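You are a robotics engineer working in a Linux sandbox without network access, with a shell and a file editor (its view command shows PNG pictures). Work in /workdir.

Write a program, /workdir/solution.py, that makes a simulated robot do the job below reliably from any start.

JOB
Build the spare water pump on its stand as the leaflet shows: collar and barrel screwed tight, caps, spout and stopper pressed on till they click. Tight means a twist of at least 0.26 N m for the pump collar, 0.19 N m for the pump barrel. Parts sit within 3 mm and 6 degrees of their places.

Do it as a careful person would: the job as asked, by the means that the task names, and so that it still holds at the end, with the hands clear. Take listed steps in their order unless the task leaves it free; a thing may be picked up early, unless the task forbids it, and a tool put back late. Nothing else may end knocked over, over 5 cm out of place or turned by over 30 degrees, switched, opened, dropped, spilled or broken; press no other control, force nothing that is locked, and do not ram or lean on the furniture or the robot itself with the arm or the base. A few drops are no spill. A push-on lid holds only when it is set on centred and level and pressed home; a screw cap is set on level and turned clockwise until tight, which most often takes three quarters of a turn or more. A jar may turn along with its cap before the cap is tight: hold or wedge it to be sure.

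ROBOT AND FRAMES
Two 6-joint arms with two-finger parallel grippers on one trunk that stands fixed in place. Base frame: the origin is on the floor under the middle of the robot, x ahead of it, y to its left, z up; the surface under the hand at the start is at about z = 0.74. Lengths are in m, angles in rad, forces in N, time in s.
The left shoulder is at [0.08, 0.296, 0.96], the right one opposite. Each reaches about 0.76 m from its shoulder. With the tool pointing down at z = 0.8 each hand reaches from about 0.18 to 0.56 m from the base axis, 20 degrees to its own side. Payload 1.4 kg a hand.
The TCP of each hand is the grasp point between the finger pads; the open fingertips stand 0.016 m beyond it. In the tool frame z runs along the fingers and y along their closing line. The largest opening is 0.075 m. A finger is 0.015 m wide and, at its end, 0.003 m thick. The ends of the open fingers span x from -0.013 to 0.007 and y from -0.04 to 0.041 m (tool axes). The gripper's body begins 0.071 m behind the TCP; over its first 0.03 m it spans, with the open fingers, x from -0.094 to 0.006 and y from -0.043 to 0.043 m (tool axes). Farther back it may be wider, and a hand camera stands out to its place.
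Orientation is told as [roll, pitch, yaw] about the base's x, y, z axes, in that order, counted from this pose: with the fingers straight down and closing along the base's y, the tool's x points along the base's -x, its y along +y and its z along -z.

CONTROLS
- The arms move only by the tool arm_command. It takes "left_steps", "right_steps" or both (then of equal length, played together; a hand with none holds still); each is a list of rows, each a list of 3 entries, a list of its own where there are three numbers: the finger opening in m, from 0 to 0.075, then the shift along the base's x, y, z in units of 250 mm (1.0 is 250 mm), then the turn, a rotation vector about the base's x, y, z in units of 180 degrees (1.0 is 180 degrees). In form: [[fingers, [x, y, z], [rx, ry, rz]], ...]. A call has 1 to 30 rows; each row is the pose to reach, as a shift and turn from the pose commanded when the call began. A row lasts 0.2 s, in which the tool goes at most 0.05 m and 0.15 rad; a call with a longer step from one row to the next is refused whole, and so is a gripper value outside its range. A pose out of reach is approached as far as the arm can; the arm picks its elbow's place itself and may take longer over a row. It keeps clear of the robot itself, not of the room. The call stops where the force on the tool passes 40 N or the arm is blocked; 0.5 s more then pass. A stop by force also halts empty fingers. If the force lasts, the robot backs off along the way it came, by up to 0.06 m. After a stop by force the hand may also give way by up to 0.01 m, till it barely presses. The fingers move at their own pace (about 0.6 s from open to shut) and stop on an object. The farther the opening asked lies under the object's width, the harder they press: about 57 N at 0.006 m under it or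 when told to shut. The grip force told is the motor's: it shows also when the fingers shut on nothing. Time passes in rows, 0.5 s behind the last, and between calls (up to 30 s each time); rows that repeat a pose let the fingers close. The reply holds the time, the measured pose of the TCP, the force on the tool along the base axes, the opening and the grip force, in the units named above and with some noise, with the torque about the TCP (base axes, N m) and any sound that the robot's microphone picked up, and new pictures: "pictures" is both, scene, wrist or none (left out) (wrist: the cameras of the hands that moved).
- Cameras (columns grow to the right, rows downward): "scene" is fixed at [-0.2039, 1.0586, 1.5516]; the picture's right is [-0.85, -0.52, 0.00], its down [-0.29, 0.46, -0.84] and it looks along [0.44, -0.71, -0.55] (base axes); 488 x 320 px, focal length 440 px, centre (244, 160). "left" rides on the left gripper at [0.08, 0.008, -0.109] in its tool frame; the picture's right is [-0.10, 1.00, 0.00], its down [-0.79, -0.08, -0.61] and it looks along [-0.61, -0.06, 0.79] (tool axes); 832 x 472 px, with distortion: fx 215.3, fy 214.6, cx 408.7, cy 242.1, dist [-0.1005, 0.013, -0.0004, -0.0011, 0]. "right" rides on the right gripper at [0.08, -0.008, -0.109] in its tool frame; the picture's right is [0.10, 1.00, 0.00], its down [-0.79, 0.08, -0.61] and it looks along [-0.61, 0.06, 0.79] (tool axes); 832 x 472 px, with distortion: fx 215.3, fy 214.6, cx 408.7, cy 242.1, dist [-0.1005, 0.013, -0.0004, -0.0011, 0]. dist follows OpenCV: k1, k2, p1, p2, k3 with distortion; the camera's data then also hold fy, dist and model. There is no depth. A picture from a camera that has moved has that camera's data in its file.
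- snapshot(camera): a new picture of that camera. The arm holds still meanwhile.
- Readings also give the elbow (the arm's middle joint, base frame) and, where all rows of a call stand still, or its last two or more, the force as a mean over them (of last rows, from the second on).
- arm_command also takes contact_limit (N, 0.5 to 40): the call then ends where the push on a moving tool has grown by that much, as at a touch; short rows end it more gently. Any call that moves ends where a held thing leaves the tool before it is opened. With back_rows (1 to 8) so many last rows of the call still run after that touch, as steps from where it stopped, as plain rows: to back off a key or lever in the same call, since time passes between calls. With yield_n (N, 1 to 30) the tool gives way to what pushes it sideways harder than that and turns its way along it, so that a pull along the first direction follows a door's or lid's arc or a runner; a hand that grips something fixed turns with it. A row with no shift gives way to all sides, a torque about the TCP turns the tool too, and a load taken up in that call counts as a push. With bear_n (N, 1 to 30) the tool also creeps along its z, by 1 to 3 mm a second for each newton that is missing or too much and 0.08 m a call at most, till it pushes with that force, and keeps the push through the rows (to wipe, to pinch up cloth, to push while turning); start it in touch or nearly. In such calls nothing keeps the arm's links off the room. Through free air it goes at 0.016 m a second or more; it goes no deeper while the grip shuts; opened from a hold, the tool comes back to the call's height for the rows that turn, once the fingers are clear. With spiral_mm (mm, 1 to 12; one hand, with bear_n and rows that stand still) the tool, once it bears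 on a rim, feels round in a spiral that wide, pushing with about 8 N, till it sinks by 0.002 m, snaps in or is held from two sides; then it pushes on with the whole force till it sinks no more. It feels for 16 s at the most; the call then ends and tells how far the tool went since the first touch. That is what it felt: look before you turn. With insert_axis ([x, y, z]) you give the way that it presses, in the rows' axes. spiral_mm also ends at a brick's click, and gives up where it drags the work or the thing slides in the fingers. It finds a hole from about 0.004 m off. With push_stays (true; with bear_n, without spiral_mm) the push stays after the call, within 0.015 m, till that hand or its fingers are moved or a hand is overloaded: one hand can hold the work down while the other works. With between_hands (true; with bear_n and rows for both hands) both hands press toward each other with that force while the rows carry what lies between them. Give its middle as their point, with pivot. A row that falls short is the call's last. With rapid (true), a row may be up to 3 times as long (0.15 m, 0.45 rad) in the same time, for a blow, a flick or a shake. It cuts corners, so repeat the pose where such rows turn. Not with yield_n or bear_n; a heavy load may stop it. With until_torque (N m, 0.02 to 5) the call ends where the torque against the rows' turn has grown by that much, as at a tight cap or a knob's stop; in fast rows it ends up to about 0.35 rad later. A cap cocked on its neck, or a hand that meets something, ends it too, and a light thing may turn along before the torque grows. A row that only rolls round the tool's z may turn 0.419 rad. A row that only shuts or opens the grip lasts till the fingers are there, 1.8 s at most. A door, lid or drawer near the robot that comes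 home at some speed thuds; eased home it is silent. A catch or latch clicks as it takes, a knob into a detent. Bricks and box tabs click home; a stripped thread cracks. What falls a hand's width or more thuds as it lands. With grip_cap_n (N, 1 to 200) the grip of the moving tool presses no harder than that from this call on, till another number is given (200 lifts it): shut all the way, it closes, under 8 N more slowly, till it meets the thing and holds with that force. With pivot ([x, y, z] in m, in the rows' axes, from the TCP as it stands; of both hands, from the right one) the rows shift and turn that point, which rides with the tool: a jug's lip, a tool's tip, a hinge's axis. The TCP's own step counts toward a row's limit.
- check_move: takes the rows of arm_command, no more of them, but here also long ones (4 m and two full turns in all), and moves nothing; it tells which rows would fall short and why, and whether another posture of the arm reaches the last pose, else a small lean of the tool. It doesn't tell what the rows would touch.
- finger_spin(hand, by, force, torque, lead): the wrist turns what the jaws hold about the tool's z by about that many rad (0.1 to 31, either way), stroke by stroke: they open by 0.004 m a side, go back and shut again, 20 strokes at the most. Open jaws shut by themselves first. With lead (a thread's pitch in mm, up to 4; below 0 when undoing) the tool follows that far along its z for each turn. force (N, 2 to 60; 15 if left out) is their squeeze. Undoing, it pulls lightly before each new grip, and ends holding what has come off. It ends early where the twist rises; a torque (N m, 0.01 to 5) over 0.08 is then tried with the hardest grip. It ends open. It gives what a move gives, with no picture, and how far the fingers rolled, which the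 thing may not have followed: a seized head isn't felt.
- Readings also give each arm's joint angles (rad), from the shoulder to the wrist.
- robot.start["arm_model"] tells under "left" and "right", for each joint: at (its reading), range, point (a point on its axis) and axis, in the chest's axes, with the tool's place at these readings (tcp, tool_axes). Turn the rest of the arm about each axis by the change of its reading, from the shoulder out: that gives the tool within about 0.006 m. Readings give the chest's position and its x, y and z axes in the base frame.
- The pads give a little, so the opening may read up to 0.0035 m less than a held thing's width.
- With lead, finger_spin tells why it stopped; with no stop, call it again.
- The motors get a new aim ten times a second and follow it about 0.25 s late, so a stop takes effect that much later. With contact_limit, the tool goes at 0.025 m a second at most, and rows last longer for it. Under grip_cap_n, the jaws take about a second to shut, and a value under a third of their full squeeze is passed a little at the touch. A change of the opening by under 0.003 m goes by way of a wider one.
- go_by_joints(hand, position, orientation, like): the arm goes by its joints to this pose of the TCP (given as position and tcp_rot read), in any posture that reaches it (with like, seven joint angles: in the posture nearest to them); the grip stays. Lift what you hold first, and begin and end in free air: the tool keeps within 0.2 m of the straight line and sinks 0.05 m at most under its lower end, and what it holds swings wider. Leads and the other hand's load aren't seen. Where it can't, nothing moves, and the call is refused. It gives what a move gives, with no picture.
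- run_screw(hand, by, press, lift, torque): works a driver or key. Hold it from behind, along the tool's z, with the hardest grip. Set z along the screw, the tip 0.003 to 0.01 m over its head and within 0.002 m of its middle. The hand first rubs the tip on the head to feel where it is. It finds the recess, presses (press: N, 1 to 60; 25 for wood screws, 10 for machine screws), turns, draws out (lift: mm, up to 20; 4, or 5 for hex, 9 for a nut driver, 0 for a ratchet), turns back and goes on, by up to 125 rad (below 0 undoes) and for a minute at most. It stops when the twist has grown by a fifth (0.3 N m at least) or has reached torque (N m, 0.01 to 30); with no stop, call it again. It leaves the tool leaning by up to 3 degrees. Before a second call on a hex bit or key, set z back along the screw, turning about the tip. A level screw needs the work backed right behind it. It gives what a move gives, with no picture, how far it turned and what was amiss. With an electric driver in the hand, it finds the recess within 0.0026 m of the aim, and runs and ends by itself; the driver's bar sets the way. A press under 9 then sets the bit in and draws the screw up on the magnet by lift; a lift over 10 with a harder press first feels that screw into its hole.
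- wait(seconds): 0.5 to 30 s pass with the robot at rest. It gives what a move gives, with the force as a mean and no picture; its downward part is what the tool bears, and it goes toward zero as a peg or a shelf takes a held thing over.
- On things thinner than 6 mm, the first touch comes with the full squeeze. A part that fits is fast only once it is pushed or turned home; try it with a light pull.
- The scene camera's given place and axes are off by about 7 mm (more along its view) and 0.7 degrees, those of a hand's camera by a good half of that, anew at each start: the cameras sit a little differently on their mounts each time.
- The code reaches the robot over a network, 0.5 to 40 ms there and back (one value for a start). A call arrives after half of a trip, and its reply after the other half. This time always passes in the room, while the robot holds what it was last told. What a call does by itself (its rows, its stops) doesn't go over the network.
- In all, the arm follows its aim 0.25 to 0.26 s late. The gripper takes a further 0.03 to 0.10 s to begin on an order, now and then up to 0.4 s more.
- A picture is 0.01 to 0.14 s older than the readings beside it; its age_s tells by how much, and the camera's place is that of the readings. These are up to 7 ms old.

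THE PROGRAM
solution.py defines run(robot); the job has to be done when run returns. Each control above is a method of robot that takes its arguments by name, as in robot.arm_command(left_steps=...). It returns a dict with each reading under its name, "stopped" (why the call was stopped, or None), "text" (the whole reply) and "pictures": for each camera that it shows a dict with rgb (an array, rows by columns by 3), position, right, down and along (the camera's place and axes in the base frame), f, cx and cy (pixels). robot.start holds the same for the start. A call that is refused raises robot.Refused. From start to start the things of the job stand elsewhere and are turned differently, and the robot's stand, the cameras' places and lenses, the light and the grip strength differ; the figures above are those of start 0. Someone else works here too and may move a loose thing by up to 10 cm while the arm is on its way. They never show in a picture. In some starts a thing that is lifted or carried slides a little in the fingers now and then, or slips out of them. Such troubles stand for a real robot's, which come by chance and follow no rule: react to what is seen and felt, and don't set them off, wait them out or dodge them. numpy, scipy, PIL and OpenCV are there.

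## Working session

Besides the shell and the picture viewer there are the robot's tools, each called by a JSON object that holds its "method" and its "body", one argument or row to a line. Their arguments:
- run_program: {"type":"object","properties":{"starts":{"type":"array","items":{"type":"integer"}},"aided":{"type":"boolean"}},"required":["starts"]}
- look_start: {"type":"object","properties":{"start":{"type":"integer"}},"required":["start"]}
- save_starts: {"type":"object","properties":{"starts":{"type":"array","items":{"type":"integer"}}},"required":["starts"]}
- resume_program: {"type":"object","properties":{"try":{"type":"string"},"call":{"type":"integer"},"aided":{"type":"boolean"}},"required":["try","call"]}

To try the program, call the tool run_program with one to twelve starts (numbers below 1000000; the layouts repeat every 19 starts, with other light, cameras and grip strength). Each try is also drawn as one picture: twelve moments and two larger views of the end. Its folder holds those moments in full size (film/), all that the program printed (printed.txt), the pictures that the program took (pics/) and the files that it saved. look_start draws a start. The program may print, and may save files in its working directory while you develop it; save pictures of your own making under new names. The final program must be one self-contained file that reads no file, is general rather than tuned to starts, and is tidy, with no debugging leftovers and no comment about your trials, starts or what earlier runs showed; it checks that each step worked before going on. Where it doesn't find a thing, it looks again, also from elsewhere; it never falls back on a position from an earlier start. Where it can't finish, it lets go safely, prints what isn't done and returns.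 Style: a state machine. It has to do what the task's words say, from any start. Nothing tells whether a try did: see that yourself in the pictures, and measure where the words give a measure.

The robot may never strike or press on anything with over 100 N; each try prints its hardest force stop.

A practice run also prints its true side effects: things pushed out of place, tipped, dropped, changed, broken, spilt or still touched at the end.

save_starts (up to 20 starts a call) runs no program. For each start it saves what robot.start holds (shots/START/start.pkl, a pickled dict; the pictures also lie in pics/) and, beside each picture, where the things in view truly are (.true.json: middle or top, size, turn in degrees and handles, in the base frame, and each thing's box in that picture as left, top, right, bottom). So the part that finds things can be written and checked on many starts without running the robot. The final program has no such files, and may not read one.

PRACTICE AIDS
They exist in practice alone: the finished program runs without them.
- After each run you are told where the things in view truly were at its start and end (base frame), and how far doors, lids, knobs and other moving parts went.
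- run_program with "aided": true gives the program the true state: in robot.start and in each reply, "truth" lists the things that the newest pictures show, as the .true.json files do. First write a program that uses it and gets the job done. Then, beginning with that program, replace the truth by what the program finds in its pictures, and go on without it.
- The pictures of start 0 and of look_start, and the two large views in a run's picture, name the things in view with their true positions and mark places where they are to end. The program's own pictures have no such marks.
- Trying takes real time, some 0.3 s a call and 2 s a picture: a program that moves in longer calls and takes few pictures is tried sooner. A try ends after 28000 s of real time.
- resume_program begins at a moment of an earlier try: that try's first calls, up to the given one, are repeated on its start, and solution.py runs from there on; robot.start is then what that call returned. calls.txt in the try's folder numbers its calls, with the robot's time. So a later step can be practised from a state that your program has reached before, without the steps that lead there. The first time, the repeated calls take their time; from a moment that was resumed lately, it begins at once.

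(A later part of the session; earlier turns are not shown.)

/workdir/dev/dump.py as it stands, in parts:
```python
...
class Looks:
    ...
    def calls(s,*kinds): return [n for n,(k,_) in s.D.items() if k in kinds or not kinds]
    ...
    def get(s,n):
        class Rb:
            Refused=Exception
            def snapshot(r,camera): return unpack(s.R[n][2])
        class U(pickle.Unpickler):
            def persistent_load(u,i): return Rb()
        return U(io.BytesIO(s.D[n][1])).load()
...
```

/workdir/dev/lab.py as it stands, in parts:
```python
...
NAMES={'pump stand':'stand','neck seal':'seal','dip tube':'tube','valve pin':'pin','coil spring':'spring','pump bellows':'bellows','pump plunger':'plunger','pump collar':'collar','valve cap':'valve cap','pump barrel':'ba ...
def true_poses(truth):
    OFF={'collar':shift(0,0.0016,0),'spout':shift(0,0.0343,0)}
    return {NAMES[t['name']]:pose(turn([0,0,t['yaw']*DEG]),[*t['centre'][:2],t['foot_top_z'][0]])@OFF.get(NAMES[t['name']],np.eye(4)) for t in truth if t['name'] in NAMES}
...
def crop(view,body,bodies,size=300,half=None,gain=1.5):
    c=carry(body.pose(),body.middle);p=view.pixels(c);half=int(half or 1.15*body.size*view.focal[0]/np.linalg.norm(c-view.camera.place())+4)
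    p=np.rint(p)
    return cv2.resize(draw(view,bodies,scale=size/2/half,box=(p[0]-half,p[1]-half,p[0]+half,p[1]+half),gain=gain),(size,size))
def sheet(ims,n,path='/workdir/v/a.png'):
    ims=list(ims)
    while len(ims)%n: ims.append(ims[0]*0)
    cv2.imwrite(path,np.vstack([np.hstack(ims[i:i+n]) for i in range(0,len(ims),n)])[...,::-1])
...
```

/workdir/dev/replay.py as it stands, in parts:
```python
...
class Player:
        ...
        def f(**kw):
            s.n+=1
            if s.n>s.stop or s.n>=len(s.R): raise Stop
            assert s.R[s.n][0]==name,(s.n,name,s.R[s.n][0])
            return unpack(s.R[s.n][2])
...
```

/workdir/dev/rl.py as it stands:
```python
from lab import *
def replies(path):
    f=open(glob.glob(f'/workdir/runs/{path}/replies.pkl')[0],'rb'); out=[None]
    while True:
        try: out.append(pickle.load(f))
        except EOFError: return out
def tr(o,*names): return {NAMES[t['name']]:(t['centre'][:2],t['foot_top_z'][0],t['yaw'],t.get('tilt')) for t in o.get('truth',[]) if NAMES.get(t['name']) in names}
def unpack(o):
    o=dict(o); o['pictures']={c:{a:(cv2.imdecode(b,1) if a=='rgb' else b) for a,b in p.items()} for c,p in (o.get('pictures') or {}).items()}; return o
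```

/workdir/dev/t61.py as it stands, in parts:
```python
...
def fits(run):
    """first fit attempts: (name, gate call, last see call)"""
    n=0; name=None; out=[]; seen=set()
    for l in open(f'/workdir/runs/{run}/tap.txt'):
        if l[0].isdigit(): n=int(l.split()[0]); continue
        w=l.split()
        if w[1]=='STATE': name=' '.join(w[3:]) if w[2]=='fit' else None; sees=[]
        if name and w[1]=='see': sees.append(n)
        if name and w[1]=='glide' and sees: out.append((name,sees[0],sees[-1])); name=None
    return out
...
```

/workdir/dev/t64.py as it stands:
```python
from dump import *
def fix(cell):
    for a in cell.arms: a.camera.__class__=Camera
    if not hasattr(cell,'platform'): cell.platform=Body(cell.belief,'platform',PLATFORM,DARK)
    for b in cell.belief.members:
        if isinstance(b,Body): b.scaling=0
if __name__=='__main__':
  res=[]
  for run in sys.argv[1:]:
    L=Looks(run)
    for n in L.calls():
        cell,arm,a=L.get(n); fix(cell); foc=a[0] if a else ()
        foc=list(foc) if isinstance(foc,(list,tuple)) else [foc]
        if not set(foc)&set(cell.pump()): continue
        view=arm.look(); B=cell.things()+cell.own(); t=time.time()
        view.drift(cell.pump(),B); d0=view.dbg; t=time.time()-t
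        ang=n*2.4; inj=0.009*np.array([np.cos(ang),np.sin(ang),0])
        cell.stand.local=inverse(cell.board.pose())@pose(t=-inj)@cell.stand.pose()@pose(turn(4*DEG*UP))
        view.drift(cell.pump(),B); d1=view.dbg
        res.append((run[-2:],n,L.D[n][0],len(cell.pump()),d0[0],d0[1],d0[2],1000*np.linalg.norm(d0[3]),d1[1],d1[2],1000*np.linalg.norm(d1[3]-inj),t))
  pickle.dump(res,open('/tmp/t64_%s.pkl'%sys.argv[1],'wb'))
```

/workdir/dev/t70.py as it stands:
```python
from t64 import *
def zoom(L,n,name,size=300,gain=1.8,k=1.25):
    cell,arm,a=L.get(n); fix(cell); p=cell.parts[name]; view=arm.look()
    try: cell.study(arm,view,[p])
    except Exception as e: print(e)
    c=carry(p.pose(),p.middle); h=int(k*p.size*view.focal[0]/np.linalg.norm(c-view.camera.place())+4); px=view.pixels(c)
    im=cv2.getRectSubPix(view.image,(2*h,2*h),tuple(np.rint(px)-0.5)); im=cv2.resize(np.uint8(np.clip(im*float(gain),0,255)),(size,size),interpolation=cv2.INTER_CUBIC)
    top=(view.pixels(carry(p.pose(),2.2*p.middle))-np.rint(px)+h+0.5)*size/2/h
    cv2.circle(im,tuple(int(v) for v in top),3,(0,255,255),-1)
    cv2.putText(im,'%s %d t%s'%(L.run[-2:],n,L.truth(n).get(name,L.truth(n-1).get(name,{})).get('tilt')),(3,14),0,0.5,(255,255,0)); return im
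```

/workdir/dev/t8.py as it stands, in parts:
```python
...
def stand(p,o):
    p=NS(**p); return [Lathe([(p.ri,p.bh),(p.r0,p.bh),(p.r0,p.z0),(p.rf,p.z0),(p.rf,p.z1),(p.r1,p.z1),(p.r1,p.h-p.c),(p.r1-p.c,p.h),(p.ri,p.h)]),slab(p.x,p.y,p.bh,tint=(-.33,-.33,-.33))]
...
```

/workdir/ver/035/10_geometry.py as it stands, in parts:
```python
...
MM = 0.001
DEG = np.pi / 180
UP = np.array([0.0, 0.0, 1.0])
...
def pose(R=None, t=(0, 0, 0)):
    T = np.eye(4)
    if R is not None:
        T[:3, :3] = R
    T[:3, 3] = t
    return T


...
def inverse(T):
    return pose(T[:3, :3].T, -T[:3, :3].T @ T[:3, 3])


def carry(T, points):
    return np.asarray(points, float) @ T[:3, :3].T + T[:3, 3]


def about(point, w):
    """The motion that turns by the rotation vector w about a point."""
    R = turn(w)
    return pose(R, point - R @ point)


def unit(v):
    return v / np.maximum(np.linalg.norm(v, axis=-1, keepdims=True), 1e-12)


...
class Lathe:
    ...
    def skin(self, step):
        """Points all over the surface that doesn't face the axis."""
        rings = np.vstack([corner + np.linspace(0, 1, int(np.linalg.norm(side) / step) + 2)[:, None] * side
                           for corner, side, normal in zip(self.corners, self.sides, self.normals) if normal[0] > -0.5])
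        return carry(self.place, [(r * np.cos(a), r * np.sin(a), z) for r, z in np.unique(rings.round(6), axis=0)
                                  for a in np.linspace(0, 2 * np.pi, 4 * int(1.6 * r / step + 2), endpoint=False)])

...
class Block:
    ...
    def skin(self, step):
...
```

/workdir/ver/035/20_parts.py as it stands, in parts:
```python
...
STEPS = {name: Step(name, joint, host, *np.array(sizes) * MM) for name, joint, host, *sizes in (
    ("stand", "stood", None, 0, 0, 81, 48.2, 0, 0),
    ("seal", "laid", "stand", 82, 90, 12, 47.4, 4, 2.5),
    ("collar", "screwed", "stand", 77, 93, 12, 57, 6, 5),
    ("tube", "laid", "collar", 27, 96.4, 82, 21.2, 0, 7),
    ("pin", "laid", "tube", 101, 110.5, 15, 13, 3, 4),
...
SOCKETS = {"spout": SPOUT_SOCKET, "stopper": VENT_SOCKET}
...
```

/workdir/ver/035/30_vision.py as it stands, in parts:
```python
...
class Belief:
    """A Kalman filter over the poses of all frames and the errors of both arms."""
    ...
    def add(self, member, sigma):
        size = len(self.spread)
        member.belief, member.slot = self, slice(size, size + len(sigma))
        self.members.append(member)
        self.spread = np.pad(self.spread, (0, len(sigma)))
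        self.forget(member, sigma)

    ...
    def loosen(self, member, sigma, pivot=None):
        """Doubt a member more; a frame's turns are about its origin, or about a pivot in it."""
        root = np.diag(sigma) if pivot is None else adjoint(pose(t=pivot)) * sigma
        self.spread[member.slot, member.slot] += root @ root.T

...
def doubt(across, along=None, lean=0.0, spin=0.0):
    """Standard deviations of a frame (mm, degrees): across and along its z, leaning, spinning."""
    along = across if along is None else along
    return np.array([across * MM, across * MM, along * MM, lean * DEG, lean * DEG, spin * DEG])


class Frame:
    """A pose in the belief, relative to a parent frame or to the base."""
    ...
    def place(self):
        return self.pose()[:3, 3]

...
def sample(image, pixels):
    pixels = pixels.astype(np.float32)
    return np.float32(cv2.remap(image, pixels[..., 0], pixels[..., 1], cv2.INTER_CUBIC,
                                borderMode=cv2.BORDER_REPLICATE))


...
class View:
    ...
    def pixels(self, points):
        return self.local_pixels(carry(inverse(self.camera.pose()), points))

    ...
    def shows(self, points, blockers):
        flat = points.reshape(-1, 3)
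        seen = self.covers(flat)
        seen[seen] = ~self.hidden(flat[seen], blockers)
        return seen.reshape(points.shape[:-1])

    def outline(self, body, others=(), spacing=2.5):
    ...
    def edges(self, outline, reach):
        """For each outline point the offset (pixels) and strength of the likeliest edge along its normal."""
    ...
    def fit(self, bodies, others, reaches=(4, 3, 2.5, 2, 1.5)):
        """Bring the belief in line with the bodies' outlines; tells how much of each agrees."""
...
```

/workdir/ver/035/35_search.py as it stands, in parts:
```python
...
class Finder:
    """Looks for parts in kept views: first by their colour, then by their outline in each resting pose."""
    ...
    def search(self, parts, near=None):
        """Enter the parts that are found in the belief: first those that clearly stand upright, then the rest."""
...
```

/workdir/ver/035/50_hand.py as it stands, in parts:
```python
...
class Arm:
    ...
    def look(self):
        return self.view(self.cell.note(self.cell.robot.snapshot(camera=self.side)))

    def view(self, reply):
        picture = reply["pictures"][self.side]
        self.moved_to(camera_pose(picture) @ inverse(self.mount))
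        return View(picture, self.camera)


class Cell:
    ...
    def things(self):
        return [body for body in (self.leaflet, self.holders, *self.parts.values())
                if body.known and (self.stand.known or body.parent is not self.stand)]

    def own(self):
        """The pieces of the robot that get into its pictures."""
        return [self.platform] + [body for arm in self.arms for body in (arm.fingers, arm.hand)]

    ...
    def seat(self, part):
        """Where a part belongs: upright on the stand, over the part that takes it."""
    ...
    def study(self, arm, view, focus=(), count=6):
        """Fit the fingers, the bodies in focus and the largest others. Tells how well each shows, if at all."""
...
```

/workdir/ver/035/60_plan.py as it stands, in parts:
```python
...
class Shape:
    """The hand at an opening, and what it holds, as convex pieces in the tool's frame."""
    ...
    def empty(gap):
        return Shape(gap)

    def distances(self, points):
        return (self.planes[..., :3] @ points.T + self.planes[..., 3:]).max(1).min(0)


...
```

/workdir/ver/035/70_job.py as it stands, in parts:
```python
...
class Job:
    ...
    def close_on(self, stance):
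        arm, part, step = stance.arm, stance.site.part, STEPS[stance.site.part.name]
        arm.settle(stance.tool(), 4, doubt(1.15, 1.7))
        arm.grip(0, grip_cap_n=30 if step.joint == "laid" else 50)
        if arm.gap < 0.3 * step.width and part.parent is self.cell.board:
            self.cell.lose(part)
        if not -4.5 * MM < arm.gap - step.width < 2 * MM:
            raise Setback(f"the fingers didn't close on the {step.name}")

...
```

```bash
cd /workdir/dev; cat > t71.py <<'E'
from replay import *
def show(run,name,lo,hi):
    R=replies(run); n=0; T={}
    for l in open(f'/workdir/runs/{run}/tap.txt'):
        if l[0].isdigit():
            n=int(l.split()[0]); f=[w for w in l.split('|')[0].split() if w.startswith('[')]
            for t in R[n][2].get('truth',[]): T[NAMES.get(t['name'])]=t; T['n',NAMES.get(t['name'])]=n
            if f: fz=f[1]
        elif lo<=n<=hi and l.split()[1] in('see','glide','rock','PRINT','take'):
            TP=true_poses([T[k] for k in(name,'collar')]); d=1000*(TP[name]-TP['collar']@SOCKETS[name])[:3,3]; d[2]=1000*(TP[name][2,3]-0.749-STEPS[name].seat)
            w=l[3:].strip(); s=re.search(r'seat\S* t\S*',w); sc=re.search(r'colla (\S*)',w); sp=re.search(name[:5]+r' (\S*)',w); ih=re.search(r'inhand.*',w)
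            print(n,w[:5],*([sc and sc[1],sp and sp[1],ih and ih[0][6:]] if w[:3]=='see' else [fz]),s[0][4:] if s else w[5:60],'| %.0f,%.0f,%.0f t%d'%(*d,T[name]['tilt']) if n-T['n',name]<2 else '')
if __name__=='__main__': show(sys.argv[1],sys.argv[2],int(sys.argv[3]),int(sys.argv[4]))
E
python t71.py 035_start55 stopper 494 546; echo; python t71.py 035_start61 stopper 520 548; echo;  python t71.py 035_start54 stopper 562 604
```

```text
494 see r 0.64 0.79 None  finge 0.83 spout 0.29 colla 0.64 stopp 0.79 stand 0.41 | -161,-120,-102 t0
499 see r 0.57 0.44 (-1.5,0.1,12.1) p11.9  finge 0.75 spout 0.25 colla 0.57 stopp 0.44 stand 0.45 | -161,-119,-70 t2
502 see r None 0.48 (-1.5,-0.1,13.1) p11.9 (10.5,7.7,33.8) t0.9 | 9,7,35 t1
504 see l 0.43 0.51 (-1.0,-0.1,11.6) p11.8 (9.7,7.2,35.3) t0.8 | 10,7,34 t1
507 see l 0.47 0.31 (-1.1,-0.1,11.7) p11.8 (-0.6,0.1,9.2) t0.1 | 0,-0,9 t1
508 see r None None (-1.0,-0.1,11.6) p11.8 (-0.0,-0.1,9.4) t0.1 | 0,-0,9 t1
509 glide [4.2,3.1,2.2] (1.0,-0.3,5.8) t0.4 | 1,-0,5 t1
510 glide [-5.7,-2.6,0.4] (1.3,-0.3,4.8) t0.8 | 1,-0,5 t1
511 rock  [-0.1,-0.4,-0.4] (0.9,0.3,4.3) t0.6 | 1,-0,4 t1
512 glide [-0.2,0.3,3.2] (1.1,0.5,3.9) t0.6 | 1,-0,4 t0
513 glide [2.6,2.5,7.5] (1.3,0.5,3.8) t1.0 | 1,-0,4 t1
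514 glide [0.7,-0.9,7.3] (1.2,0.9,3.6) t1.1 | 1,-0,4 t1
515 glide [2.0,2.2,10.9] (1.6,0.4,3.7) t1.4 | 1,-0,3 t1
516 glide [4.1,1.9,13.2] (1.7,0.4,3.6) t1.5 | 1,-0,3 t1
517 glide [0.6,0.0,13.2] (1.1,1.0,3.2) t1.7 | 1,-0,3 t1
518 glide [-1.6,-1.2,12.7] (1.4,1.1,3.1) t2.1 | 1,-0,3 t1
519 glide [0.2,-1.3,15.5] (1.4,1.4,2.7) t2.4 | 1,-0,3 t1
520 glide [-0.4,-1.7,17.8] (1.5,1.3,2.4) t2.4 | 1,-0,3 t1
520 PRINT [-0.4,-1.7,17.8]  Setback: the stopper doesn't go in. | 1,-0,3 t1
525 see r None 0.64 (-0.9,-0.0,12.0) p11.6 (11.5,7.3,34.7) t1.1 | 10,6,34 t2
527 see l 0.49 0.50 (-0.6,-0.0,11.5) p11.7 (11.6,7.3,35.2) t1.1 | 11,6,34 t2
530 see l 0.52 0.46 (-0.7,-0.1,11.3) p11.8 (0.4,0.3,10.7) t0.2 | 0,-1,9 t3
531 see r None None (-0.6,-0.1,11.3) p11.9 (0.7,-0.1,10.9) t0.2 | 0,-1,9 t3
535 glide [-2.9,-1.4,-1.2] (0.6,0.7,5.2) t0.3 | 1,-0,4 t2
536 glide [1.0,0.6,2.5] (0.9,1.5,3.4) t0.9 | 1,1,3 t2
537 glide [0.4,1.4,4.0] (1.0,1.3,3.2) t0.9 | 1,1,2 t2
538 glide [5.1,3.0,7.8] (0.5,2.3,2.8) t1.0 | 1,1,2 t2
539 glide [-1.5,-0.2,6.3] (1.3,1.1,1.8) t1.2 | 1,1,1 t2
540 glide [0.6,0.3,10.4] (1.0,2.0,2.0) t1.5 | 1,1,1 t2
541 glide [3.4,3.8,11.6] (1.9,1.0,1.8) t1.9 | 1,1,1 t1
542 glide [-2.1,-1.9,11.0] (1.3,2.1,1.6) t2.0 | 1,1,1 t1
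543 glide [-0.4,-0.7,13.0] (1.7,1.6,1.5) t2.2 | 1,1,1 t1
544 glide [0.1,0.6,16.1] (1.7,1.7,1.3) t2.2 | 1,1,1 t2
545 glide [-0.8,-0.2,18.4] (1.6,2.2,1.2) t2.5 | 1,1,1 t2
545 PRINT [-0.8,-0.2,18.4]  Setback: the stopper doesn't go in. | 1,1,1 t2

520 see l 0.71 0.55 (-0.9,0.0,8.8) p-15.2  finge 0.56 colla 0.71 holde 0.30 stopp 0.55 stand 0.28 | -157,-226,-67 t1
523 see l None 0.80 (-1.4,0.0,9.9) p-15.8 (-5.9,15.6,29.9) t2.6 | -5,15,32 t2
526 see r 0.47 0.58 (-0.3,0.1,8.1) p-15.9 (-4.8,14.5,32.8) t2.6 | -4,15,32 t2
528 see r 0.47 0.36 (-0.3,0.1,8.0) p-16.1 (0.2,0.7,11.2) t1.2 | 2,2,10 t1
529 see l None 0.14 (-0.3,0.1,7.9) p-16.2 (1.1,1.6,10.5) t1.5 | 2,2,10 t1
533 see r 0.45 0.45 (-0.3,0.1,7.9) p-16.3 (-0.2,-0.4,10.6) t0.0 | -0,1,10 t1
534 see l None 0.24 (-0.2,0.1,7.8) p-16.3 (-0.9,-0.0,10.1) t0.2 | -0,1,10 t1
538 glide [-3.0,1.5,-0.5] (-0.4,-0.8,3.2) t0.3 | 1,1,3 t1
539 glide [-3.6,2.5,2.0] (0.4,-0.9,0.8) t0.7 | 1,1,1 t1
540 glide [-1.7,2.2,4.2] (-0.1,-0.9,0.3) t0.9 | 1,1,-0 t2
541 glide [-2.5,2.8,7.4] (-0.1,-1.1,-0.0) t1.2 | 1,1,-0 t2
542 glide [0.8,3.4,10.8] (-0.1,-1.3,-0.2) t1.6 | 1,1,-0 t2
543 glide [-3.3,4.9,9.1] (0.1,-1.5,-0.7) t2.3 | 1,1,-0 t3
544 glide [-2.6,5.6,13.9] (0.2,-1.6,-1.1) t2.4 | 1,1,-0 t3
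545 glide [-1.8,6.9,15.7] (0.1,-1.7,-1.1) t2.7 | 1,1,-0 t4
546 glide [-3.8,8.5,18.3] (0.1,-1.8,-1.8) t3.6 | -0,1,-1 t5
547 glide [-4.1,9.8,20.9] (0.2,-2.1,-2.0) t4.1 | -0,1,-1 t5
547 PRINT [-4.1,9.8,20.9]  Setback: the stopper doesn't go in. | -0,1,-1 t5

563 see l 0.56 0.50 (-1.2,-0.1,9.4) p10.7 (1.1,-0.1,14.9) t0.4 | 1,0,14 t1
564 see r None None (-1.2,-0.1,9.3) p10.6 (1.5,0.1,14.7) t0.5 | 1,0,14 t1
568 see l 0.56 0.46 (-1.1,-0.1,9.3) p10.6 (0.6,0.2,9.1) t0.1 | 2,0,9 t1
569 see r None None (-1.2,-0.1,9.3) p10.7 (1.8,-0.2,9.0) t0.1 | 2,0,9 t1
573 see l 0.54 0.52 (-1.2,-0.1,9.2) p10.6 (0.2,-0.3,13.9) t0.1 | -0,1,13 t1
574 see r None None (-1.1,-0.1,9.1) p10.5 (0.1,0.6,13.9) t0.1 | -0,1,13 t1
578 glide [-4.1,-2.6,-1.5] (-0.1,0.3,2.9) t0.3 | -0,1,3 t1
579 glide [3.3,1.9,3.8] (-0.5,1.3,1.5) t0.5 | -0,1,1 t1
580 glide [2.5,3.0,4.4] (0.6,0.7,0.9) t0.8 | -0,1,1 t1
581 glide [-0.1,-0.4,6.4] (0.2,1.3,0.7) t1.1 | 1,1,1 t1
582 glide [0.4,-0.4,9.0] (0.8,0.6,0.4) t1.3 | 1,1,1 t1
583 glide [-1.9,0.3,8.9] (0.1,1.1,0.3) t1.4 | 1,1,1 t1
584 glide [-0.1,-0.6,11.0] (0.7,0.7,0.2) t1.7 | 1,1,1 t1
585 glide [1.5,0.4,14.1] (0.5,0.9,-0.1) t1.9 | 1,1,1 t1
586 glide [0.4,-0.4,12.9] (0.6,2.1,-0.0) t2.3 | 1,1,1 t1
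587 glide [0.1,-0.8,16.2] (0.9,1.6,-0.3) t2.3 | 1,1,1 t1
587 PRINT [0.1,-0.8,16.2]  Setback: the stopper doesn't go in. | 1,1,1 t1
592 see r None None (-1.1,-0.0,9.1) p10.5 (9.0,8.4,34.1) t1.0 | 8,8,34 t2
594 see l 0.55 0.46 (-1.1,-0.0,8.6) p10.7 (8.0,8.9,34.8) t0.9 | 8,9,34 t2
597 see l 0.64 0.43 (-1.0,-0.0,8.7) p10.7 (-0.3,-0.4,9.6) t0.1 | -1,0,9 t3
598 see r None None (-1.2,-0.0,8.7) p10.6 (-0.3,0.6,10.0) t0.1 | -1,0,9 t3
601 glide [-3.5,-3.1,-1.2] (0.7,0.7,3.2) t0.4 | -0,1,2 t2
602 glide [-1.3,-2.1,0.7] (0.6,0.5,1.1) t0.4 | 1,1,-0 t2
```

```bash
cd /workdir/dev; cat > t72.py <<'E'
from replay import *
from collections import defaultdict
S=defaultdict(list)
for run in sorted(glob.glob('/workdir/runs/03[345]_*')):
    run=run.split('/')[-1]; name=None; seq=[]; P={}
    for l in open(f'/workdir/runs/{run}/tap.txt'):
        if l[0].isdigit():
            f=[w for w in l.split('|')[0].split() if w.startswith('[')]
            if f: fz=eval(f[1])
            snd=re.findall(r'snap|pop',l)
            if 'pop' in snd and S[last]: S[last][-1]+=' POP'
            continue
        w=l.split()
        if w[1]=='take': P[w[2][:5]]=w[2].split(':')[-1] if ':' in w[2] else w[3][1:]
        if w[1]=='STATE': name=' '.join(w[3:]) if w[2]=='fit' else None; seq=[]
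        if name and STEPS[name].joint=='pressed':
            last=name
            if w[1] in('glide','rock'):
                b=eval(re.search(r'seat(\(.*?\))',l)[1]); seq.append((b,fz))
                if 'snap' in snd: S[name].append('%s/%s %d h%.1f f%.0f'%(run[-2:],P.get(name[:5].strip(),''),len(seq),b[2],fz[2])); name=None
            if w[1]=='PRINT' and "go in" in l: S[name].append('%s/%s X h%.1f'%(run[-2:],P.get(name[:5].strip(),''),seq[-1][0][2]))
for k,v in S.items(): print(k,':',' | '.join(v))
E
python t72.py; grep -h "snap\|pop" ../runs/035_start63/tap.txt | cut -c1-250 | tail -5
```

```text
valve cap : 20/L-15 6 h-2.8 f8 | 23/L12 6 h-0.5 f10 | 24/L0 7 h-1.9 f8 | 26/L0 7 h-1.6 f10 | 27/L12 8 h-1.9 f10 | 28/L12 7 h-0.9 f9 | 30/L12 6 h-0.4 f9 | 32/L12 6 h-1.0 f7 | 33/L36 10 h-1.7 f9 | 35/L12 8 h-0.4 f8 | 36/L12 8 h-1.7 f6 | 37/L12 6 h-0.8 f10 | 38/L12 7 h-0.7 f9 | 39/L-15 6 h-2.1 f10 | 40/L12 6 h-0.4 f8 | 41/L44 6 h-0.4 f8 | 42/L12 6 h-0.0 f6 | 44/L12 6 h-1.2 f8 | 47/L12 8 h-1.2 f8 | 48/R12 3 h0.1 f1 | 50/R12 8 h-1.6 f11 | 51/L12 9 h-1.6 f8 | 52/L36 8 h-1.1 f6 | 53/L12 8 h-0.5 f9 | 54/L12 6 h-0.0 f9 | 55/L12 3 h2.2 f-1 | 56/L12 7 h-0.5 f8 | 57/L12 7 h-0.6 f9 | 58/L-15 6 h-3.2 f10 | 59/L12 7 h-0.3 f10 | 60/L44 5 h-0.2 f10 | 61/L12 7 h-0.6 f7 | 62/L12 6 h-1.6 f10 | 63/L12 6 h-0.7 f7 | 64/L0 6 h-2.1 f10 | 65/L12 8 h-1.9 f8
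push cap : 20/L0 6 h-3.3 f10 | 23/R12 5 h-1.7 f8 | 24/L0 6 h-1.9 f9 | 26/L0 6 h-0.1 f10 | 27/L12 7 h-2.4 f8 | 28/L12 7 h-1.9 f11 | 30/R36 8 h-1.9 f9 | 32/R36 8 h-1.7 f8 | 33/R24 6 h-2.2 f12 | 35/L12 6 h-1.5 f8 | 36/R12 6 h-1.2 f9 | 37/L-15 6 h-1.2 f8 | 38/L12 6 h-1.8 f13 | 39/L0 5 h-0.6 f10 | 40/L-15 5 h-1.3 f7 | 41/R12 X h9.5 | 41/R12 X h9.2 | 41/R12 X h9.3 | 41/R24 X h9.7 | 41/R24 X h9.9 | 41/R24 X h10.2 | 41/L24 X h9.9 | 41/L24 X h10.5 | 41/L24 X h10.7 | 41/L12 X h9.8 | 41/L12 X h10.8 | 41/L12 X h10.3 | 41/L12 X h9.3 | 41/L12 X h10.8 | 42/R12 6 h-2.4 f9 | 44/L-15 6 h-1.4 f5 | 47/L12 8 h-3.3 f11 | 48/R-15 9 h-1.1 f9 | 50/R12 14 h-3.5 f17 | 51/R36 11 h-2.4 f12 | 52/R24 6 h-3.0 f11 | 53/L12 4 h-0.8 f6 | 54/L12 5 h-0.4 f4 | 55/R12 6 h-1.0 f7 | 57/L12 7 h-2.7 f9 | 58/L0 6 h-2.3 f12 | 59/L12 7 h-1.8 f9 | 60/R12 6 h-1.7 f9 | 61/R12 7 h-3.5 f9 | 62/L0 6 h-2.2 f11 | 63/L12 7 h-2.4 f9 | 64/L0 6 h-1.8 f10 | 65/L12 6 h-3.0 f8
spout : 20/R12 3 h-0.7 f4 | 23/R12 2 h-0.1 f-0 | 24/R36 5 h-0.4 f4 | 26/L12 2 h0.1 f-2 | 27/L24 2 h0.2 f-3 | 28/R36 3 h0.2 f4 | 30/R12 4 h-0.4 f-3 | 32/R24 4 h-0.8 f4 | 33/R24 3 h-1.7 f4 | 35/R12 3 h0.2 f3 | 36/R24 7 h-0.3 f4 | 37/R12 3 h-0.2 f-0 | 38/L24 3 h0.6 f4 | 39/R12 5 h-0.1 f4 | 40/R12 2 h-0.5 f-3 | 42/R12 7 h-1.9 f0 | 44/R24 3 h-0.2 f1 | 47/L24 3 h-0.3 f3 | 48/L12 3 h-0.6 f3 | 50/R24 4 h-2.4 f3 | 51/R12 X h12.3 | 51/R12 2 h0.1 f-3 | 52/R12 3 h-0.1 f4 | 53/R36 6 h0.7 f2 | 54/R24 3 h-0.2 f3 | 55/R12 2 h-0.3 f0 | 57/L24 3 h-0.1 f3 | 58/R12 3 h-1.2 f2 | 59/R12 3 h-0.6 f3 | 60/R24 7 h-0.3 f2 | 61/R12 3 h-1.7 f2 | 62/R36 X h12.8 | 62/R36 4 h-1.0 f2 | 63/R24 3 h0.1 f3 | 64/L12 3 h-0.9 f4 | 65/L12 2 h-0.2 f-0
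stopper : 20/L-15 1 h0.6 f0 | 23/L-15 2 h-0.9 f-0 | 24/L52 2 h0.5 f3 | 26/L0 2 h0.3 f-1 | 27/L0 2 h-0.9 f3 | 28/L0 2 h-0.4 f0 | 30/L0 2 h0.4 f2 | 32/L44 X h-0.9 | 32/L44 X h-1.2 | 32/L44 X h-0.7 | 32/L44 X h-1.0 | 32/L0 2 h-0.7 f1 | 33/R0 2 h0.3 f4 | 35/R12 1 h0.7 f-3 | 36/L36 5 h-0.1 f2 POP | 36/L44 5 h-0.5 f7 | 37/L44 3 h-0.1 f1 | 38/L12 2 h0.8 f4 | 39/L-15 3 h-5.7 f4 | 40/L52 1 h1.6 f-3 | 42/R0 2 h-0.7 f-1 | 44/L44 2 h0.2 f3 | 47/L12 3 h0.6 f4 POP | 47/L12 2 h-0.1 f0 | 48/R36 2 h1.5 f-0 | 50/R0 3 h0.4 f0 | 51/L44 2 h0.8 f-0 | 52/R0 2 h0.3 f3 | 53/L52 3 h1.0 f2 | 54/R12 X h-0.3 | 54/R12 2 h1.1 f1 | 55/R12 X h2.4 | 55/R12 X h1.2 | 55/R12 X h2.7 | 55/R12 X h1.1 | 55/R12 9 h1.2 f15 | 57/L12 2 h0.6 f1 | 58/L-15 2 h-5.0 f2 | 59/L52 7 h0.6 f10 | 60/L36 2 h0.6 f0 | 61/L-15 X h-2.0 | 61/L-15 X h-1.5 | 61/L-15 X h-1.6 | 61/L36 2 h1.0 f-0 | 62/L52 2 h0.5 f1 | 63/L44 1 h1.9 f-2 POP POP | 63/L0 2 h0.9 f-1 | 64/L0 2 h-0.6 f3 | 65/L12 2 h1.0 f2
513 left_=9 [0.4446,0.1169,0.8787] [-0.1,-0.4,-2.1] [-0.02,0.11,-0.01] 0.0119 | heard: snap
514 left_=3 [0.4448,0.1172,0.8789] [0.3,0.4,0.1] [0.03,-0.02,-0.01] 0.0319 | heard: pop
531 left_=3 grip_=50 [0.4461,0.1077,0.8802] [1.1,-1.0,-0.5] [0.0,0.06,0.02] 0.0119 | heard: snap
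532 left_=8 [0.4464,0.1078,0.9106] [0.4,-1.1,-1.4] [-0.06,-0.05,-0.02] 0.0119 | heard: pop
546 left_=9 [0.4456,0.1081,0.8796] [-3.3,1.6,-0.7] [0.06,0.08,0.06] 0.012 | heard: snap
```

```bash
cd /workdir/dev; cat /tmp/d1.txt; cat > t73.py <<'E'
from t64 import *
from t61 import fits
for f in sorted(glob.glob('/workdir/ck/looks_0*')):
    run=f.split('looks_')[1][:-4]; L=Looks(run)
    for name,n0,n1 in fits(run):
        if name!='stopper' or n1 not in L.D: continue
        cell,_,a=L.get(n1); arm=next((a for a in cell.arms if a.held),None)
        if not arm: continue
        p=arm.held; T=pose(t=cell.seat(p)[:3,3]-p.place())@arm.pose(); s=''
        for b in('collar','barrel','push cap','spout'):
            B=cell.parts[b]; pts=carry(inverse(T)@B.pose(),np.vstack([x.skin(1.2*MM) for x in B.solids])); d=Shape.empty(0.0136).distances(pts)
            s+=' %s %.1f'%(b[:3],1000*d.min())
        out=unit((cell.seat(p)[:3,3]-cell.stand.place())*[1,1,0]); x=unit(T[:3,0]*[1,1,0])
        snap=next((k-n1 for k in range(n1,min(n1+16,len(L.R))) if 'snap' in str(L.R[k][2].get('heard'))),'X')
        print(run[-2:],n1,arm.side[0],'pitch %.0f'%np.degrees(np.arcsin(T[2,0])*-1),'cam-out %.0f'%(np.arccos(x@out)/DEG),s,'snap',snap)
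E
python t73.py
```

```text
20 479 l pitch -16 cam-out 180  col 1.7 bar 3.3 pus 21.4 spo 58.4 snap 1
23 579 l pitch -16 cam-out 180  col 1.8 bar 3.5 pus 21.9 spo 59.2 snap 5
24 512 l pitch 53 cam-out 31  col 1.0 bar 2.2 pus 12.9 spo 51.8 snap 2
26 539 l pitch -0 cam-out 179  col 3.8 bar 4.4 pus 10.1 spo 48.5 snap 5
27 541 l pitch -1 cam-out 165  col 3.6 bar 3.4 pus 9.3 spo 47.9 snap 5
28 587 l pitch -1 cam-out 179  col 2.4 bar 4.9 pus 11.8 spo 48.3 snap 5
30 509 l pitch -1 cam-out 166  col 4.4 bar 4.2 pus 10.2 spo 48.7 snap 5
32 541 l pitch 44 cam-out 15  col -0.0 bar 1.2 pus 4.3 spo 50.4 snap X
32 565 l pitch 43 cam-out 15  col 0.0 bar 1.7 pus 4.5 spo 50.8 snap X
32 590 l pitch 43 cam-out 14  col 0.0 bar 1.1 pus 3.8 spo 50.3 snap X
32 619 l pitch 43 cam-out 15  col -0.0 bar 1.5 pus 4.2 spo 50.4 snap X
32 665 l pitch -1 cam-out 180  col 1.0 bar 3.6 pus 9.5 spo 46.3 snap 5
33 600 r pitch 0 cam-out 164  col 5.5 bar 3.1 pus 9.3 spo 48.6 snap 5
35 524 r pitch 12 cam-out 180  col 1.5 bar 0.9 pus 1.7 spo 29.6 snap 4
36 528 l pitch 36 cam-out 0  col 0.7 bar -0.1 pus 0.3 spo 54.2 snap 5
36 568 l pitch 43 cam-out 15  col 0.9 bar 1.7 pus 4.8 spo 51.0 snap 8
37 570 l pitch 44 cam-out 15  col 1.2 bar 0.9 pus 4.4 spo 50.6 snap 6
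39 572 l pitch -15 cam-out 166  col 4.2 bar 0.8 pus 17.3 spo 54.0 snap 6
40 541 l pitch 52 cam-out 16  col 3.1 bar 1.2 pus 10.3 spo 56.3 snap 4
42 529 r pitch -1 cam-out 165  col 2.7 bar 2.8 pus 9.2 spo 48.6 snap 5
47 711 l pitch 12 cam-out 180  col 2.3 bar -0.4 pus -0.7 spo 29.3 snap 6
47 744 l pitch 11 cam-out 179  col 3.3 bar 1.3 pus 1.7 spo 31.8 snap 5
50 568 r pitch -1 cam-out 180  col 2.8 bar 3.3 pus 9.7 spo 48.4 snap 6
51 572 l pitch 44 cam-out 15  col 1.1 bar 1.0 pus 4.5 spo 50.8 snap 5
52 563 r pitch -1 cam-out 164  col 4.7 bar 4.2 pus 10.9 spo 49.0 snap 5
```

```bash
cd /workdir/dev; ps aux | grep dump.py | head -2 | cut -c1-100; cat /tmp/d1.txt; cat > t74.py <<'E'
from rl import *
for run in sorted(glob.glob('/workdir/runs/03[345]_*')):
    run=run.split('/')[-1]; R=replies(run); last={}; taken=set(); out=[]
    marks={}; n=0
    for l in open(f'/workdir/runs/{run}/tap.txt'):
        if l[0].isdigit(): n=int(l.split()[0])
        elif l.startswith('## take'): marks[n+1]=l[8:13].split(':')[0].strip()
    cur=None
    for n,(nm,kw,r) in enumerate(R[1:],1):
        cur=marks.get(n,cur)
        if 'grip_cap_n' in kw: taken.add(cur)
        for t in r.get('truth',[]) or []:
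            k=NAMES.get(t['name'])
            if not k or k[:5].strip() in taken or k=='board': continue
            if k in last:
                d=np.subtract(t['centre'],last[k][1]['centre'])
                if np.linalg.norm(d)>0.008: out.append('%s@%d-%d(going for %s) d(%.0f,%.0f,%.0f) t%d'%(k,last[k][0],n,cur,*1000*d,t['tilt']))
            last[k]=(n,t)
    if out: print(run[-2:],'; '.join(out))
E
python t74.py
```

```text
agent    10639  0.0  0.0   4320  2676 ?        S    09:26   0:00 grep dump.py
035_start56 158 689
24 seal@14-15(going for seal) d(-12,14,1) t0; seal@16-17(going for seal) d(-19,22,0) t0
28 collar@78-79(going for colla) d(25,-44,0) t0
35 bellows@277-278(going for bello) d(10,-64,0) t0
41 pin@189-190(going for pin) d(-68,19,-2) t90; pin@191-192(going for pin) d(-32,-17,0) t90
44 push cap@409-410(going for push) d(-26,-71,0) t0
48 pin@173-203(going for pin) d(-18,-55,0) t1
56 pin@170-171(going for pin) d(37,-68,-2) t90; pin@172-173(going for pin) d(-10,-26,0) t90
58 seal@14-15(going for seal) d(36,-2,1) t0; seal@16-17(going for seal) d(18,-1,0) t0
62 valve cap@200-201(going for valve) d(2,60,0) t0
64 spring@232-233(going for sprin) d(74,-7,0) t0
```

```bash
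cd /workdir/dev; python - <<'E'
from t70 import *
L=Looks('035_start56'); a=[n for n in L.calls() if 175<n<222]; print([(n,L.D[n][0][0]) for n in a])
M=Looks('034_start41'); b=[n for n in M.calls() if 196<n<262]; print([(n,M.D[n][0][0]) for n in b])
def good(L,ns):
    out=[]
    for n in ns:
        cell,arm,_=L.get(n); p=cell.parts['pin']
        if p.known and np.linalg.norm(arm.camera.place()-p.place())<0.19: out.append(n)
    return out
A=good(L,a); B=good(M,b); print(A,B)
ims=[zoom(L,n,'pin',200,k=1.5) for n in A[:6]+A[-6:]]+[zoom(M,n,'pin',200,k=1.5) for n in B[:3]+B[-3:]]
sheet(ims,6)
for X,n,old in((L,A[1],(0.263,0.235)),(M,B[0],(0.391,-0.097))):
    p=X.get(n)[0].parts['pin']; print(n,'believed top',p.pose()[:3,2].round(2),'moved',(p.place()[:2]-old).round(3))
E
```

```text
[(178, 'e'), (186, 'i'), (189, 'i'), (195, 's'), (198, 'e'), (204, 'i'), (207, 'i'), (209, 's'), (212, 's'), (213, 's'), (221, 's')]
[(199, 'e'), (232, 'e'), (239, 'i'), (242, 'i'), (244, 's'), (247, 's'), (248, 's'), (252, 's'), (253, 's')]
[186, 189, 195, 198, 204, 207, 213] [199, 232, 239, 242, 248, 253]
189 believed top [ 0.02 -1.   -0.03] moved [ 0.147 -0.381]
199 believed top [0. 0. 1.] moved [-0.103  0.001]
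```

View /workdir/v/a.png

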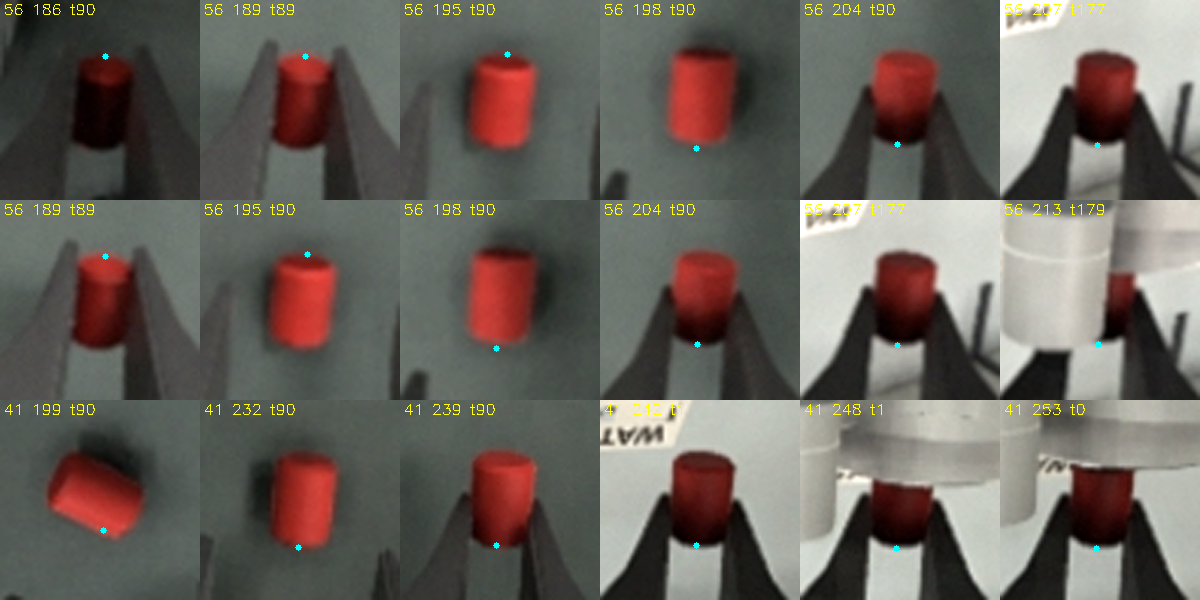

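```bash
cd /workdir/dev; cat > t75.py <<'E'
from t70 import *
def flipped(p): return p.local@about(p.middle*UP,[np.pi,0,0])
def scores(cell,view,p):
    B=cell.things()+cell.own(); out=[]; keep=p.local
    for loc in (keep,flipped(p)):
        belief=Belief(); cam=Frame(belief,None,view.camera.pose()); v=copy.copy(view); v.camera=cam
        p.local=loc; g=copy.copy(p); g.local=p.pose(); par=g.parent; g.parent=Frame(belief) if type(par) is Frame else None; belief.add(g,doubt(1.5,1.5,2,0))
        O=[b for b in B if b is not p]
        v.fit([g],O,(3,2.5,2,2)); o=v.outline(g,O,1.5)
        if len(o)<10: out+=[(0,0,0)]; continue
        off,st=v.edges(o,2); w=np.exp(-(off/0.6)**2)*np.minimum(st/8,1)
        out.append((len(o),w.mean(),(w-0.25).sum()))
    p.local=keep; return out
if __name__=='__main__':
    L=Looks('035_start56'); M=Looks('034_start41')
    for X,n,old,sg in((L,178,(0.263,0.235),-1),(M,232,(0.391,-0.097),1)):
        p=X.get(n)[0].parts['pin']; print(n,'true top',sg*p.pose()[:3,2].round(2),'moved',(p.place()[:2]-old).round(3))
    for X,ns,name in((L,(178,186,189,195,198,204,207),'pin'),(M,(232,239,242),'pin'),(L,[n for n in L.calls() if 285<n<420 and L.D[n][0]!='see'],'bellows')):
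        for n in ns:
            cell,arm,a=X.get(n); fix(cell); p=cell.parts[name]; view=arm.look(); cell.study(arm,view,[p],0)
            print(X.run[-2:],n,X.D[n][0],name,' '.join('%d %.2f %.0f |'%s for s in scores(cell,view,p)))
E
python t75.py
```

```text
178 true top [ 0.67 -0.75 -0.  ] moved [ 0.034 -0.102]
232 true top [-0.66  0.75 -0.  ] moved [-0.095 -0.006]
56 178 examine pin 56 0.76 29 | 57 0.78 30 |
56 186 inspect pin 52 0.33 4 | 53 0.11 -7 |
56 189 inspect pin 51 0.44 10 | 51 0.47 11 |
56 195 see pin 58 0.74 29 | 58 0.75 29 |
56 198 examine pin 56 0.52 15 | 56 0.48 13 |
56 204 inspect pin 61 0.53 17 | 52 0.64 20 |
56 207 inspect pin 51 0.42 9 | 49 0.50 12 |
41 232 examine pin 62 0.77 32 | 61 0.75 30 |
41 239 inspect pin 57 0.73 27 | 55 0.76 28 |
41 242 inspect pin 56 0.50 14 | 55 0.58 18 |
56 293 examine bellows 160 0.45 32 | 248 0.33 20 |
56 301 inspect bellows 103 0.47 23 | 206 0.33 16 |
56 304 inspect bellows 102 0.38 14 | 208 0.29 9 |
56 333 inspect bellows 115 0.40 17 | 218 0.34 20 |
56 362 inspect bellows 110 0.41 18 | 233 0.28 6 |
56 383 inspect bellows 97 0.29 3 | 197 0.45 39 |
56 392 examine bellows 153 0.90 99 | 233 0.67 98 |
56 398 inspect bellows 162 0.83 94 | 266 0.44 50 |
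56 400 inspect bellows 172 0.81 97 | 269 0.50 68 |
```

```bash
cd /workdir/dev; python - <<'E'
from t75 import *
L=Looks('035_start56'); ims=[]; raw=[]
for n in (293,301,304,392,400):
    cell,arm,a=L.get(n); fix(cell); p=cell.parts['bellows']; view=arm.look(); cell.study(arm,view,[p],0)
    B=cell.things()+cell.own(); raw.append(crop(view,p,[],240,gain=1.4))
    p.local=flipped(p); cell.belief.loosen(p,doubt(1.5,1.5,2,0)); cell.study(arm,view,[p],0)
    ims.append(crop(view,p,B,240,gain=1.4))
M=Looks('033_start37'); r2=[]
for n in [n for n in M.calls() if 300<n<345][:5]:
    cell,arm,a=M.get(n); fix(cell); p=cell.parts['bellows']; view=arm.look(); cell.study(arm,view,[p],0); r2.append(crop(view,p,[],240,gain=1.4))
sheet(raw+ims+r2,5)
E
```

```text
(no output)
```

View /workdir/v/a.png

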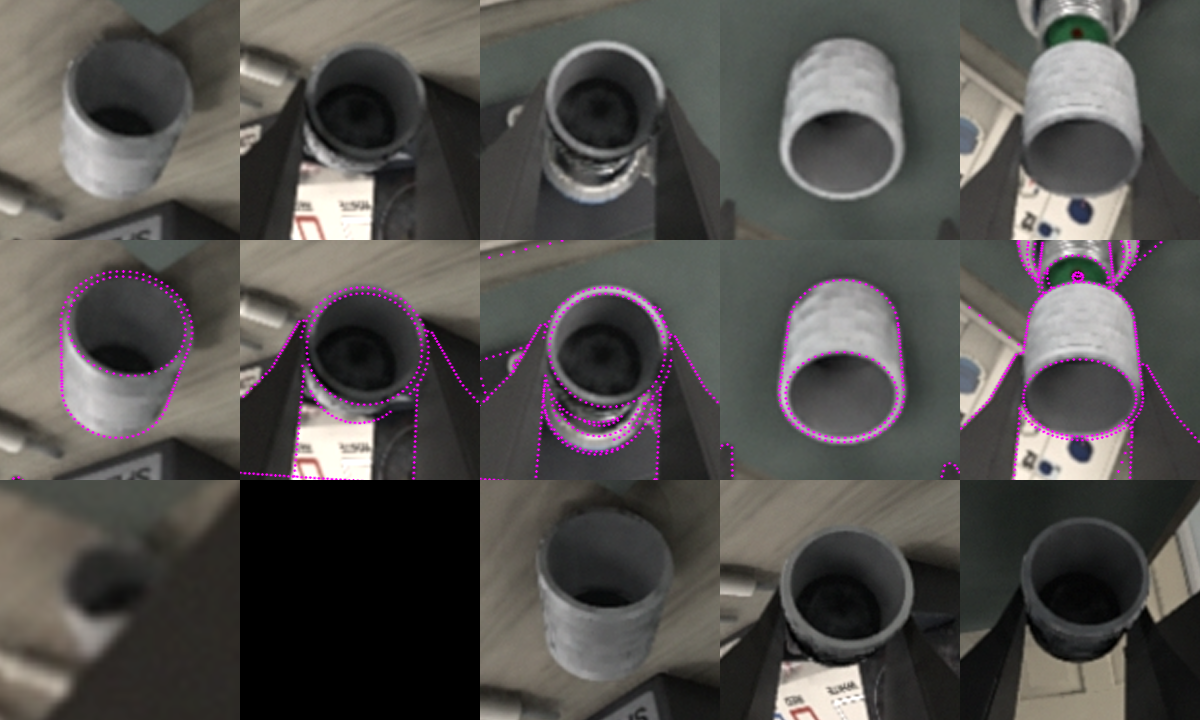

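```bash
cd /workdir/dev; cat > t76.py <<'E'
from t70 import *
def meas(cell,view,p):
    eye=carry(inverse(p.pose()),view.camera.place()); top=eye[2]>p.middle[2]; end=2*p.middle[2]*top*UP
    disc=carry(p.pose(),end+np.multiply.outer([0.004,0.009,0.013],Finder.RING))
    seen=view.shows(disc,[b for b in cell.things()+cell.own() if b is not p]); light=np.log(sample(view.image,view.pixels(disc)).mean(2)+4)
    ring=np.log(sample(view.image,view.pixels(carry(p.pose(),end+0.0188*Finder.RING)[None])).mean(2)+4)
    return top,abs(unit(eye-end)[2]),seen.mean(),np.ptp(np.percentile(light,[8,92])),np.median(ring)-np.median(light),np.linalg.norm(eye)
out=[]
for f in sorted(glob.glob('/workdir/ck/looks_0*')):
    run=f.split('looks_')[1][:-4]; L=Looks(run); n=0; ns=[]; on=False
    for l in open(f'/workdir/runs/{run}/tap.txt'):
        if l[0].isdigit(): n=int(l.split()[0])
        elif l.startswith('## take'): on='bello' in l
        elif l.startswith('## see') and on and L.D.get(n,[0])[0] in('examine','inspect'): ns.append(n)
    s=''
    for n in ns[:8]:
        cell,arm,a=L.get(n); fix(cell); p=cell.parts['bellows']; view=arm.look(); cell.study(arm,view,[p],0); m=meas(cell,view,p)
        s+=' %s%s f%.1f v%.1f %.2f/%.2f |'%(L.D[n][0][0],'T' if m[0] else 'F',*m[1:5])
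    print(run[-2:],s)
E
python t76.py
```

```text
20  eT f0.8 v1.0 0.15/-0.11 | iT f0.7 v1.0 0.43/0.05 | iT f0.7 v1.0 0.46/-0.21 |
23  eT f0.8 v1.0 0.30/-0.05 | iT f0.7 v1.0 0.52/0.08 | iT f0.7 v1.0 0.27/-0.13 |
24  eT f0.9 v1.0 0.09/-0.17 | iT f0.8 v1.0 0.53/-0.21 | iT f0.8 v1.0 0.32/-0.18 |
26  eT f0.9 v1.0 0.03/-0.12 | iT f0.8 v1.0 0.54/-0.28 | iT f0.8 v1.0 0.53/-0.13 |
27  eT f0.8 v1.0 0.11/-0.18 | iT f0.7 v1.0 0.51/-0.15 | iT f0.7 v1.0 0.20/0.06 |
28  eT f0.5 v1.0 0.19/-0.06 | iT f0.3 v1.0 0.14/-0.05 | iT f0.3 v1.0 0.20/0.17 |
30  eT f0.7 v1.0 0.24/-0.02 | iT f0.5 v1.0 0.24/0.03 | iT f0.5 v1.0 0.28/-0.06 |
32  eT f0.8 v1.0 0.12/-0.21 | iT f0.7 v1.0 0.34/0.07 | iT f0.7 v1.0 0.24/0.12 |
33  eT f0.8 v1.0 0.22/0.02 | iT f0.7 v1.0 0.43/0.13 | iT f0.7 v1.0 0.43/-0.19 |
35  eT f0.8 v1.0 0.21/-0.10 | iT f0.7 v1.0 0.32/0.05 | iT f0.7 v1.0 0.48/0.01 |
36  eT f0.8 v1.0 0.10/-0.14 | iT f0.7 v1.0 0.25/-0.36 | iT f0.7 v1.0 0.26/-0.22 |
37  eF f0.8 v1.0 0.47/0.50 | iF f0.9 v1.0 1.40/1.41 | iF f0.9 v1.0 1.22/1.11 | eT f0.0 v1.0 0.15/0.02 | iT f0.0 v1.0 0.45/-0.42 | iT f0.0 v1.0 0.34/-0.18 |
39  eT f0.8 v1.0 0.18/-0.19 | iT f0.7 v1.0 0.40/-0.01 | iT f0.7 v1.0 0.42/-0.23 |
40  eT f0.5 v1.0 0.06/-0.10 | iT f0.3 v1.0 0.16/0.01 | iT f0.3 v1.0 0.23/0.28 |
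41  eT f0.8 v1.0 0.03/-0.12 | iT f0.7 v1.0 0.27/-0.42 | iT f0.7 v1.0 0.30/-0.01 |
42  eT f0.8 v1.0 0.22/-0.03 | iT f0.7 v1.0 0.37/0.03 | iT f0.7 v1.0 0.29/-0.10 |
47  eT f0.5 v1.0 0.06/-0.06 | iT f0.3 v1.0 0.20/-0.13 | iT f0.2 v1.0 0.14/0.11 | iT f0.2 v1.0 0.62/-0.31 | iT f0.2 v1.0 0.27/-0.30 | iT f0.2 v1.0 1.26/-0.07 | eT f0.7 v1.0 0.08/-0.10 | iT f0.5 v1.0 0.38/0.25 |
50  eT f0.9 v1.0 0.11/-0.06 | eT f0.9 v1.0 0.08/-0.06 | iT f0.8 v1.0 0.35/-0.26 | iT f0.8 v1.0 0.48/-0.35 | eT f0.8 v1.0 0.14/-0.11 | iT f0.7 v1.0 0.43/-0.10 | iT f0.7 v1.0 0.52/-0.06 |
51  eT f0.9 v1.0 0.33/-0.11 | iT f0.8 v1.0 0.30/-0.15 | iT f0.8 v1.0 0.25/-0.12 |
52  eT f0.8 v1.0 0.22/-0.01 | iT f0.7 v1.0 0.48/0.15 | iT f0.7 v1.0 0.30/-0.16 |
56  eT f0.8 v1.0 1.03/0.57 | iT f1.0 v1.0 1.05/0.99 | iT f1.0 v1.0 0.81/0.86 | iT f1.0 v1.0 0.87/0.84 | iT f1.0 v1.0 0.92/1.05 | iT f1.0 v1.0 1.12/0.72 | eT f0.8 v1.0 0.51/0.67 | iT f0.7 v1.0 0.29/0.17 |
```

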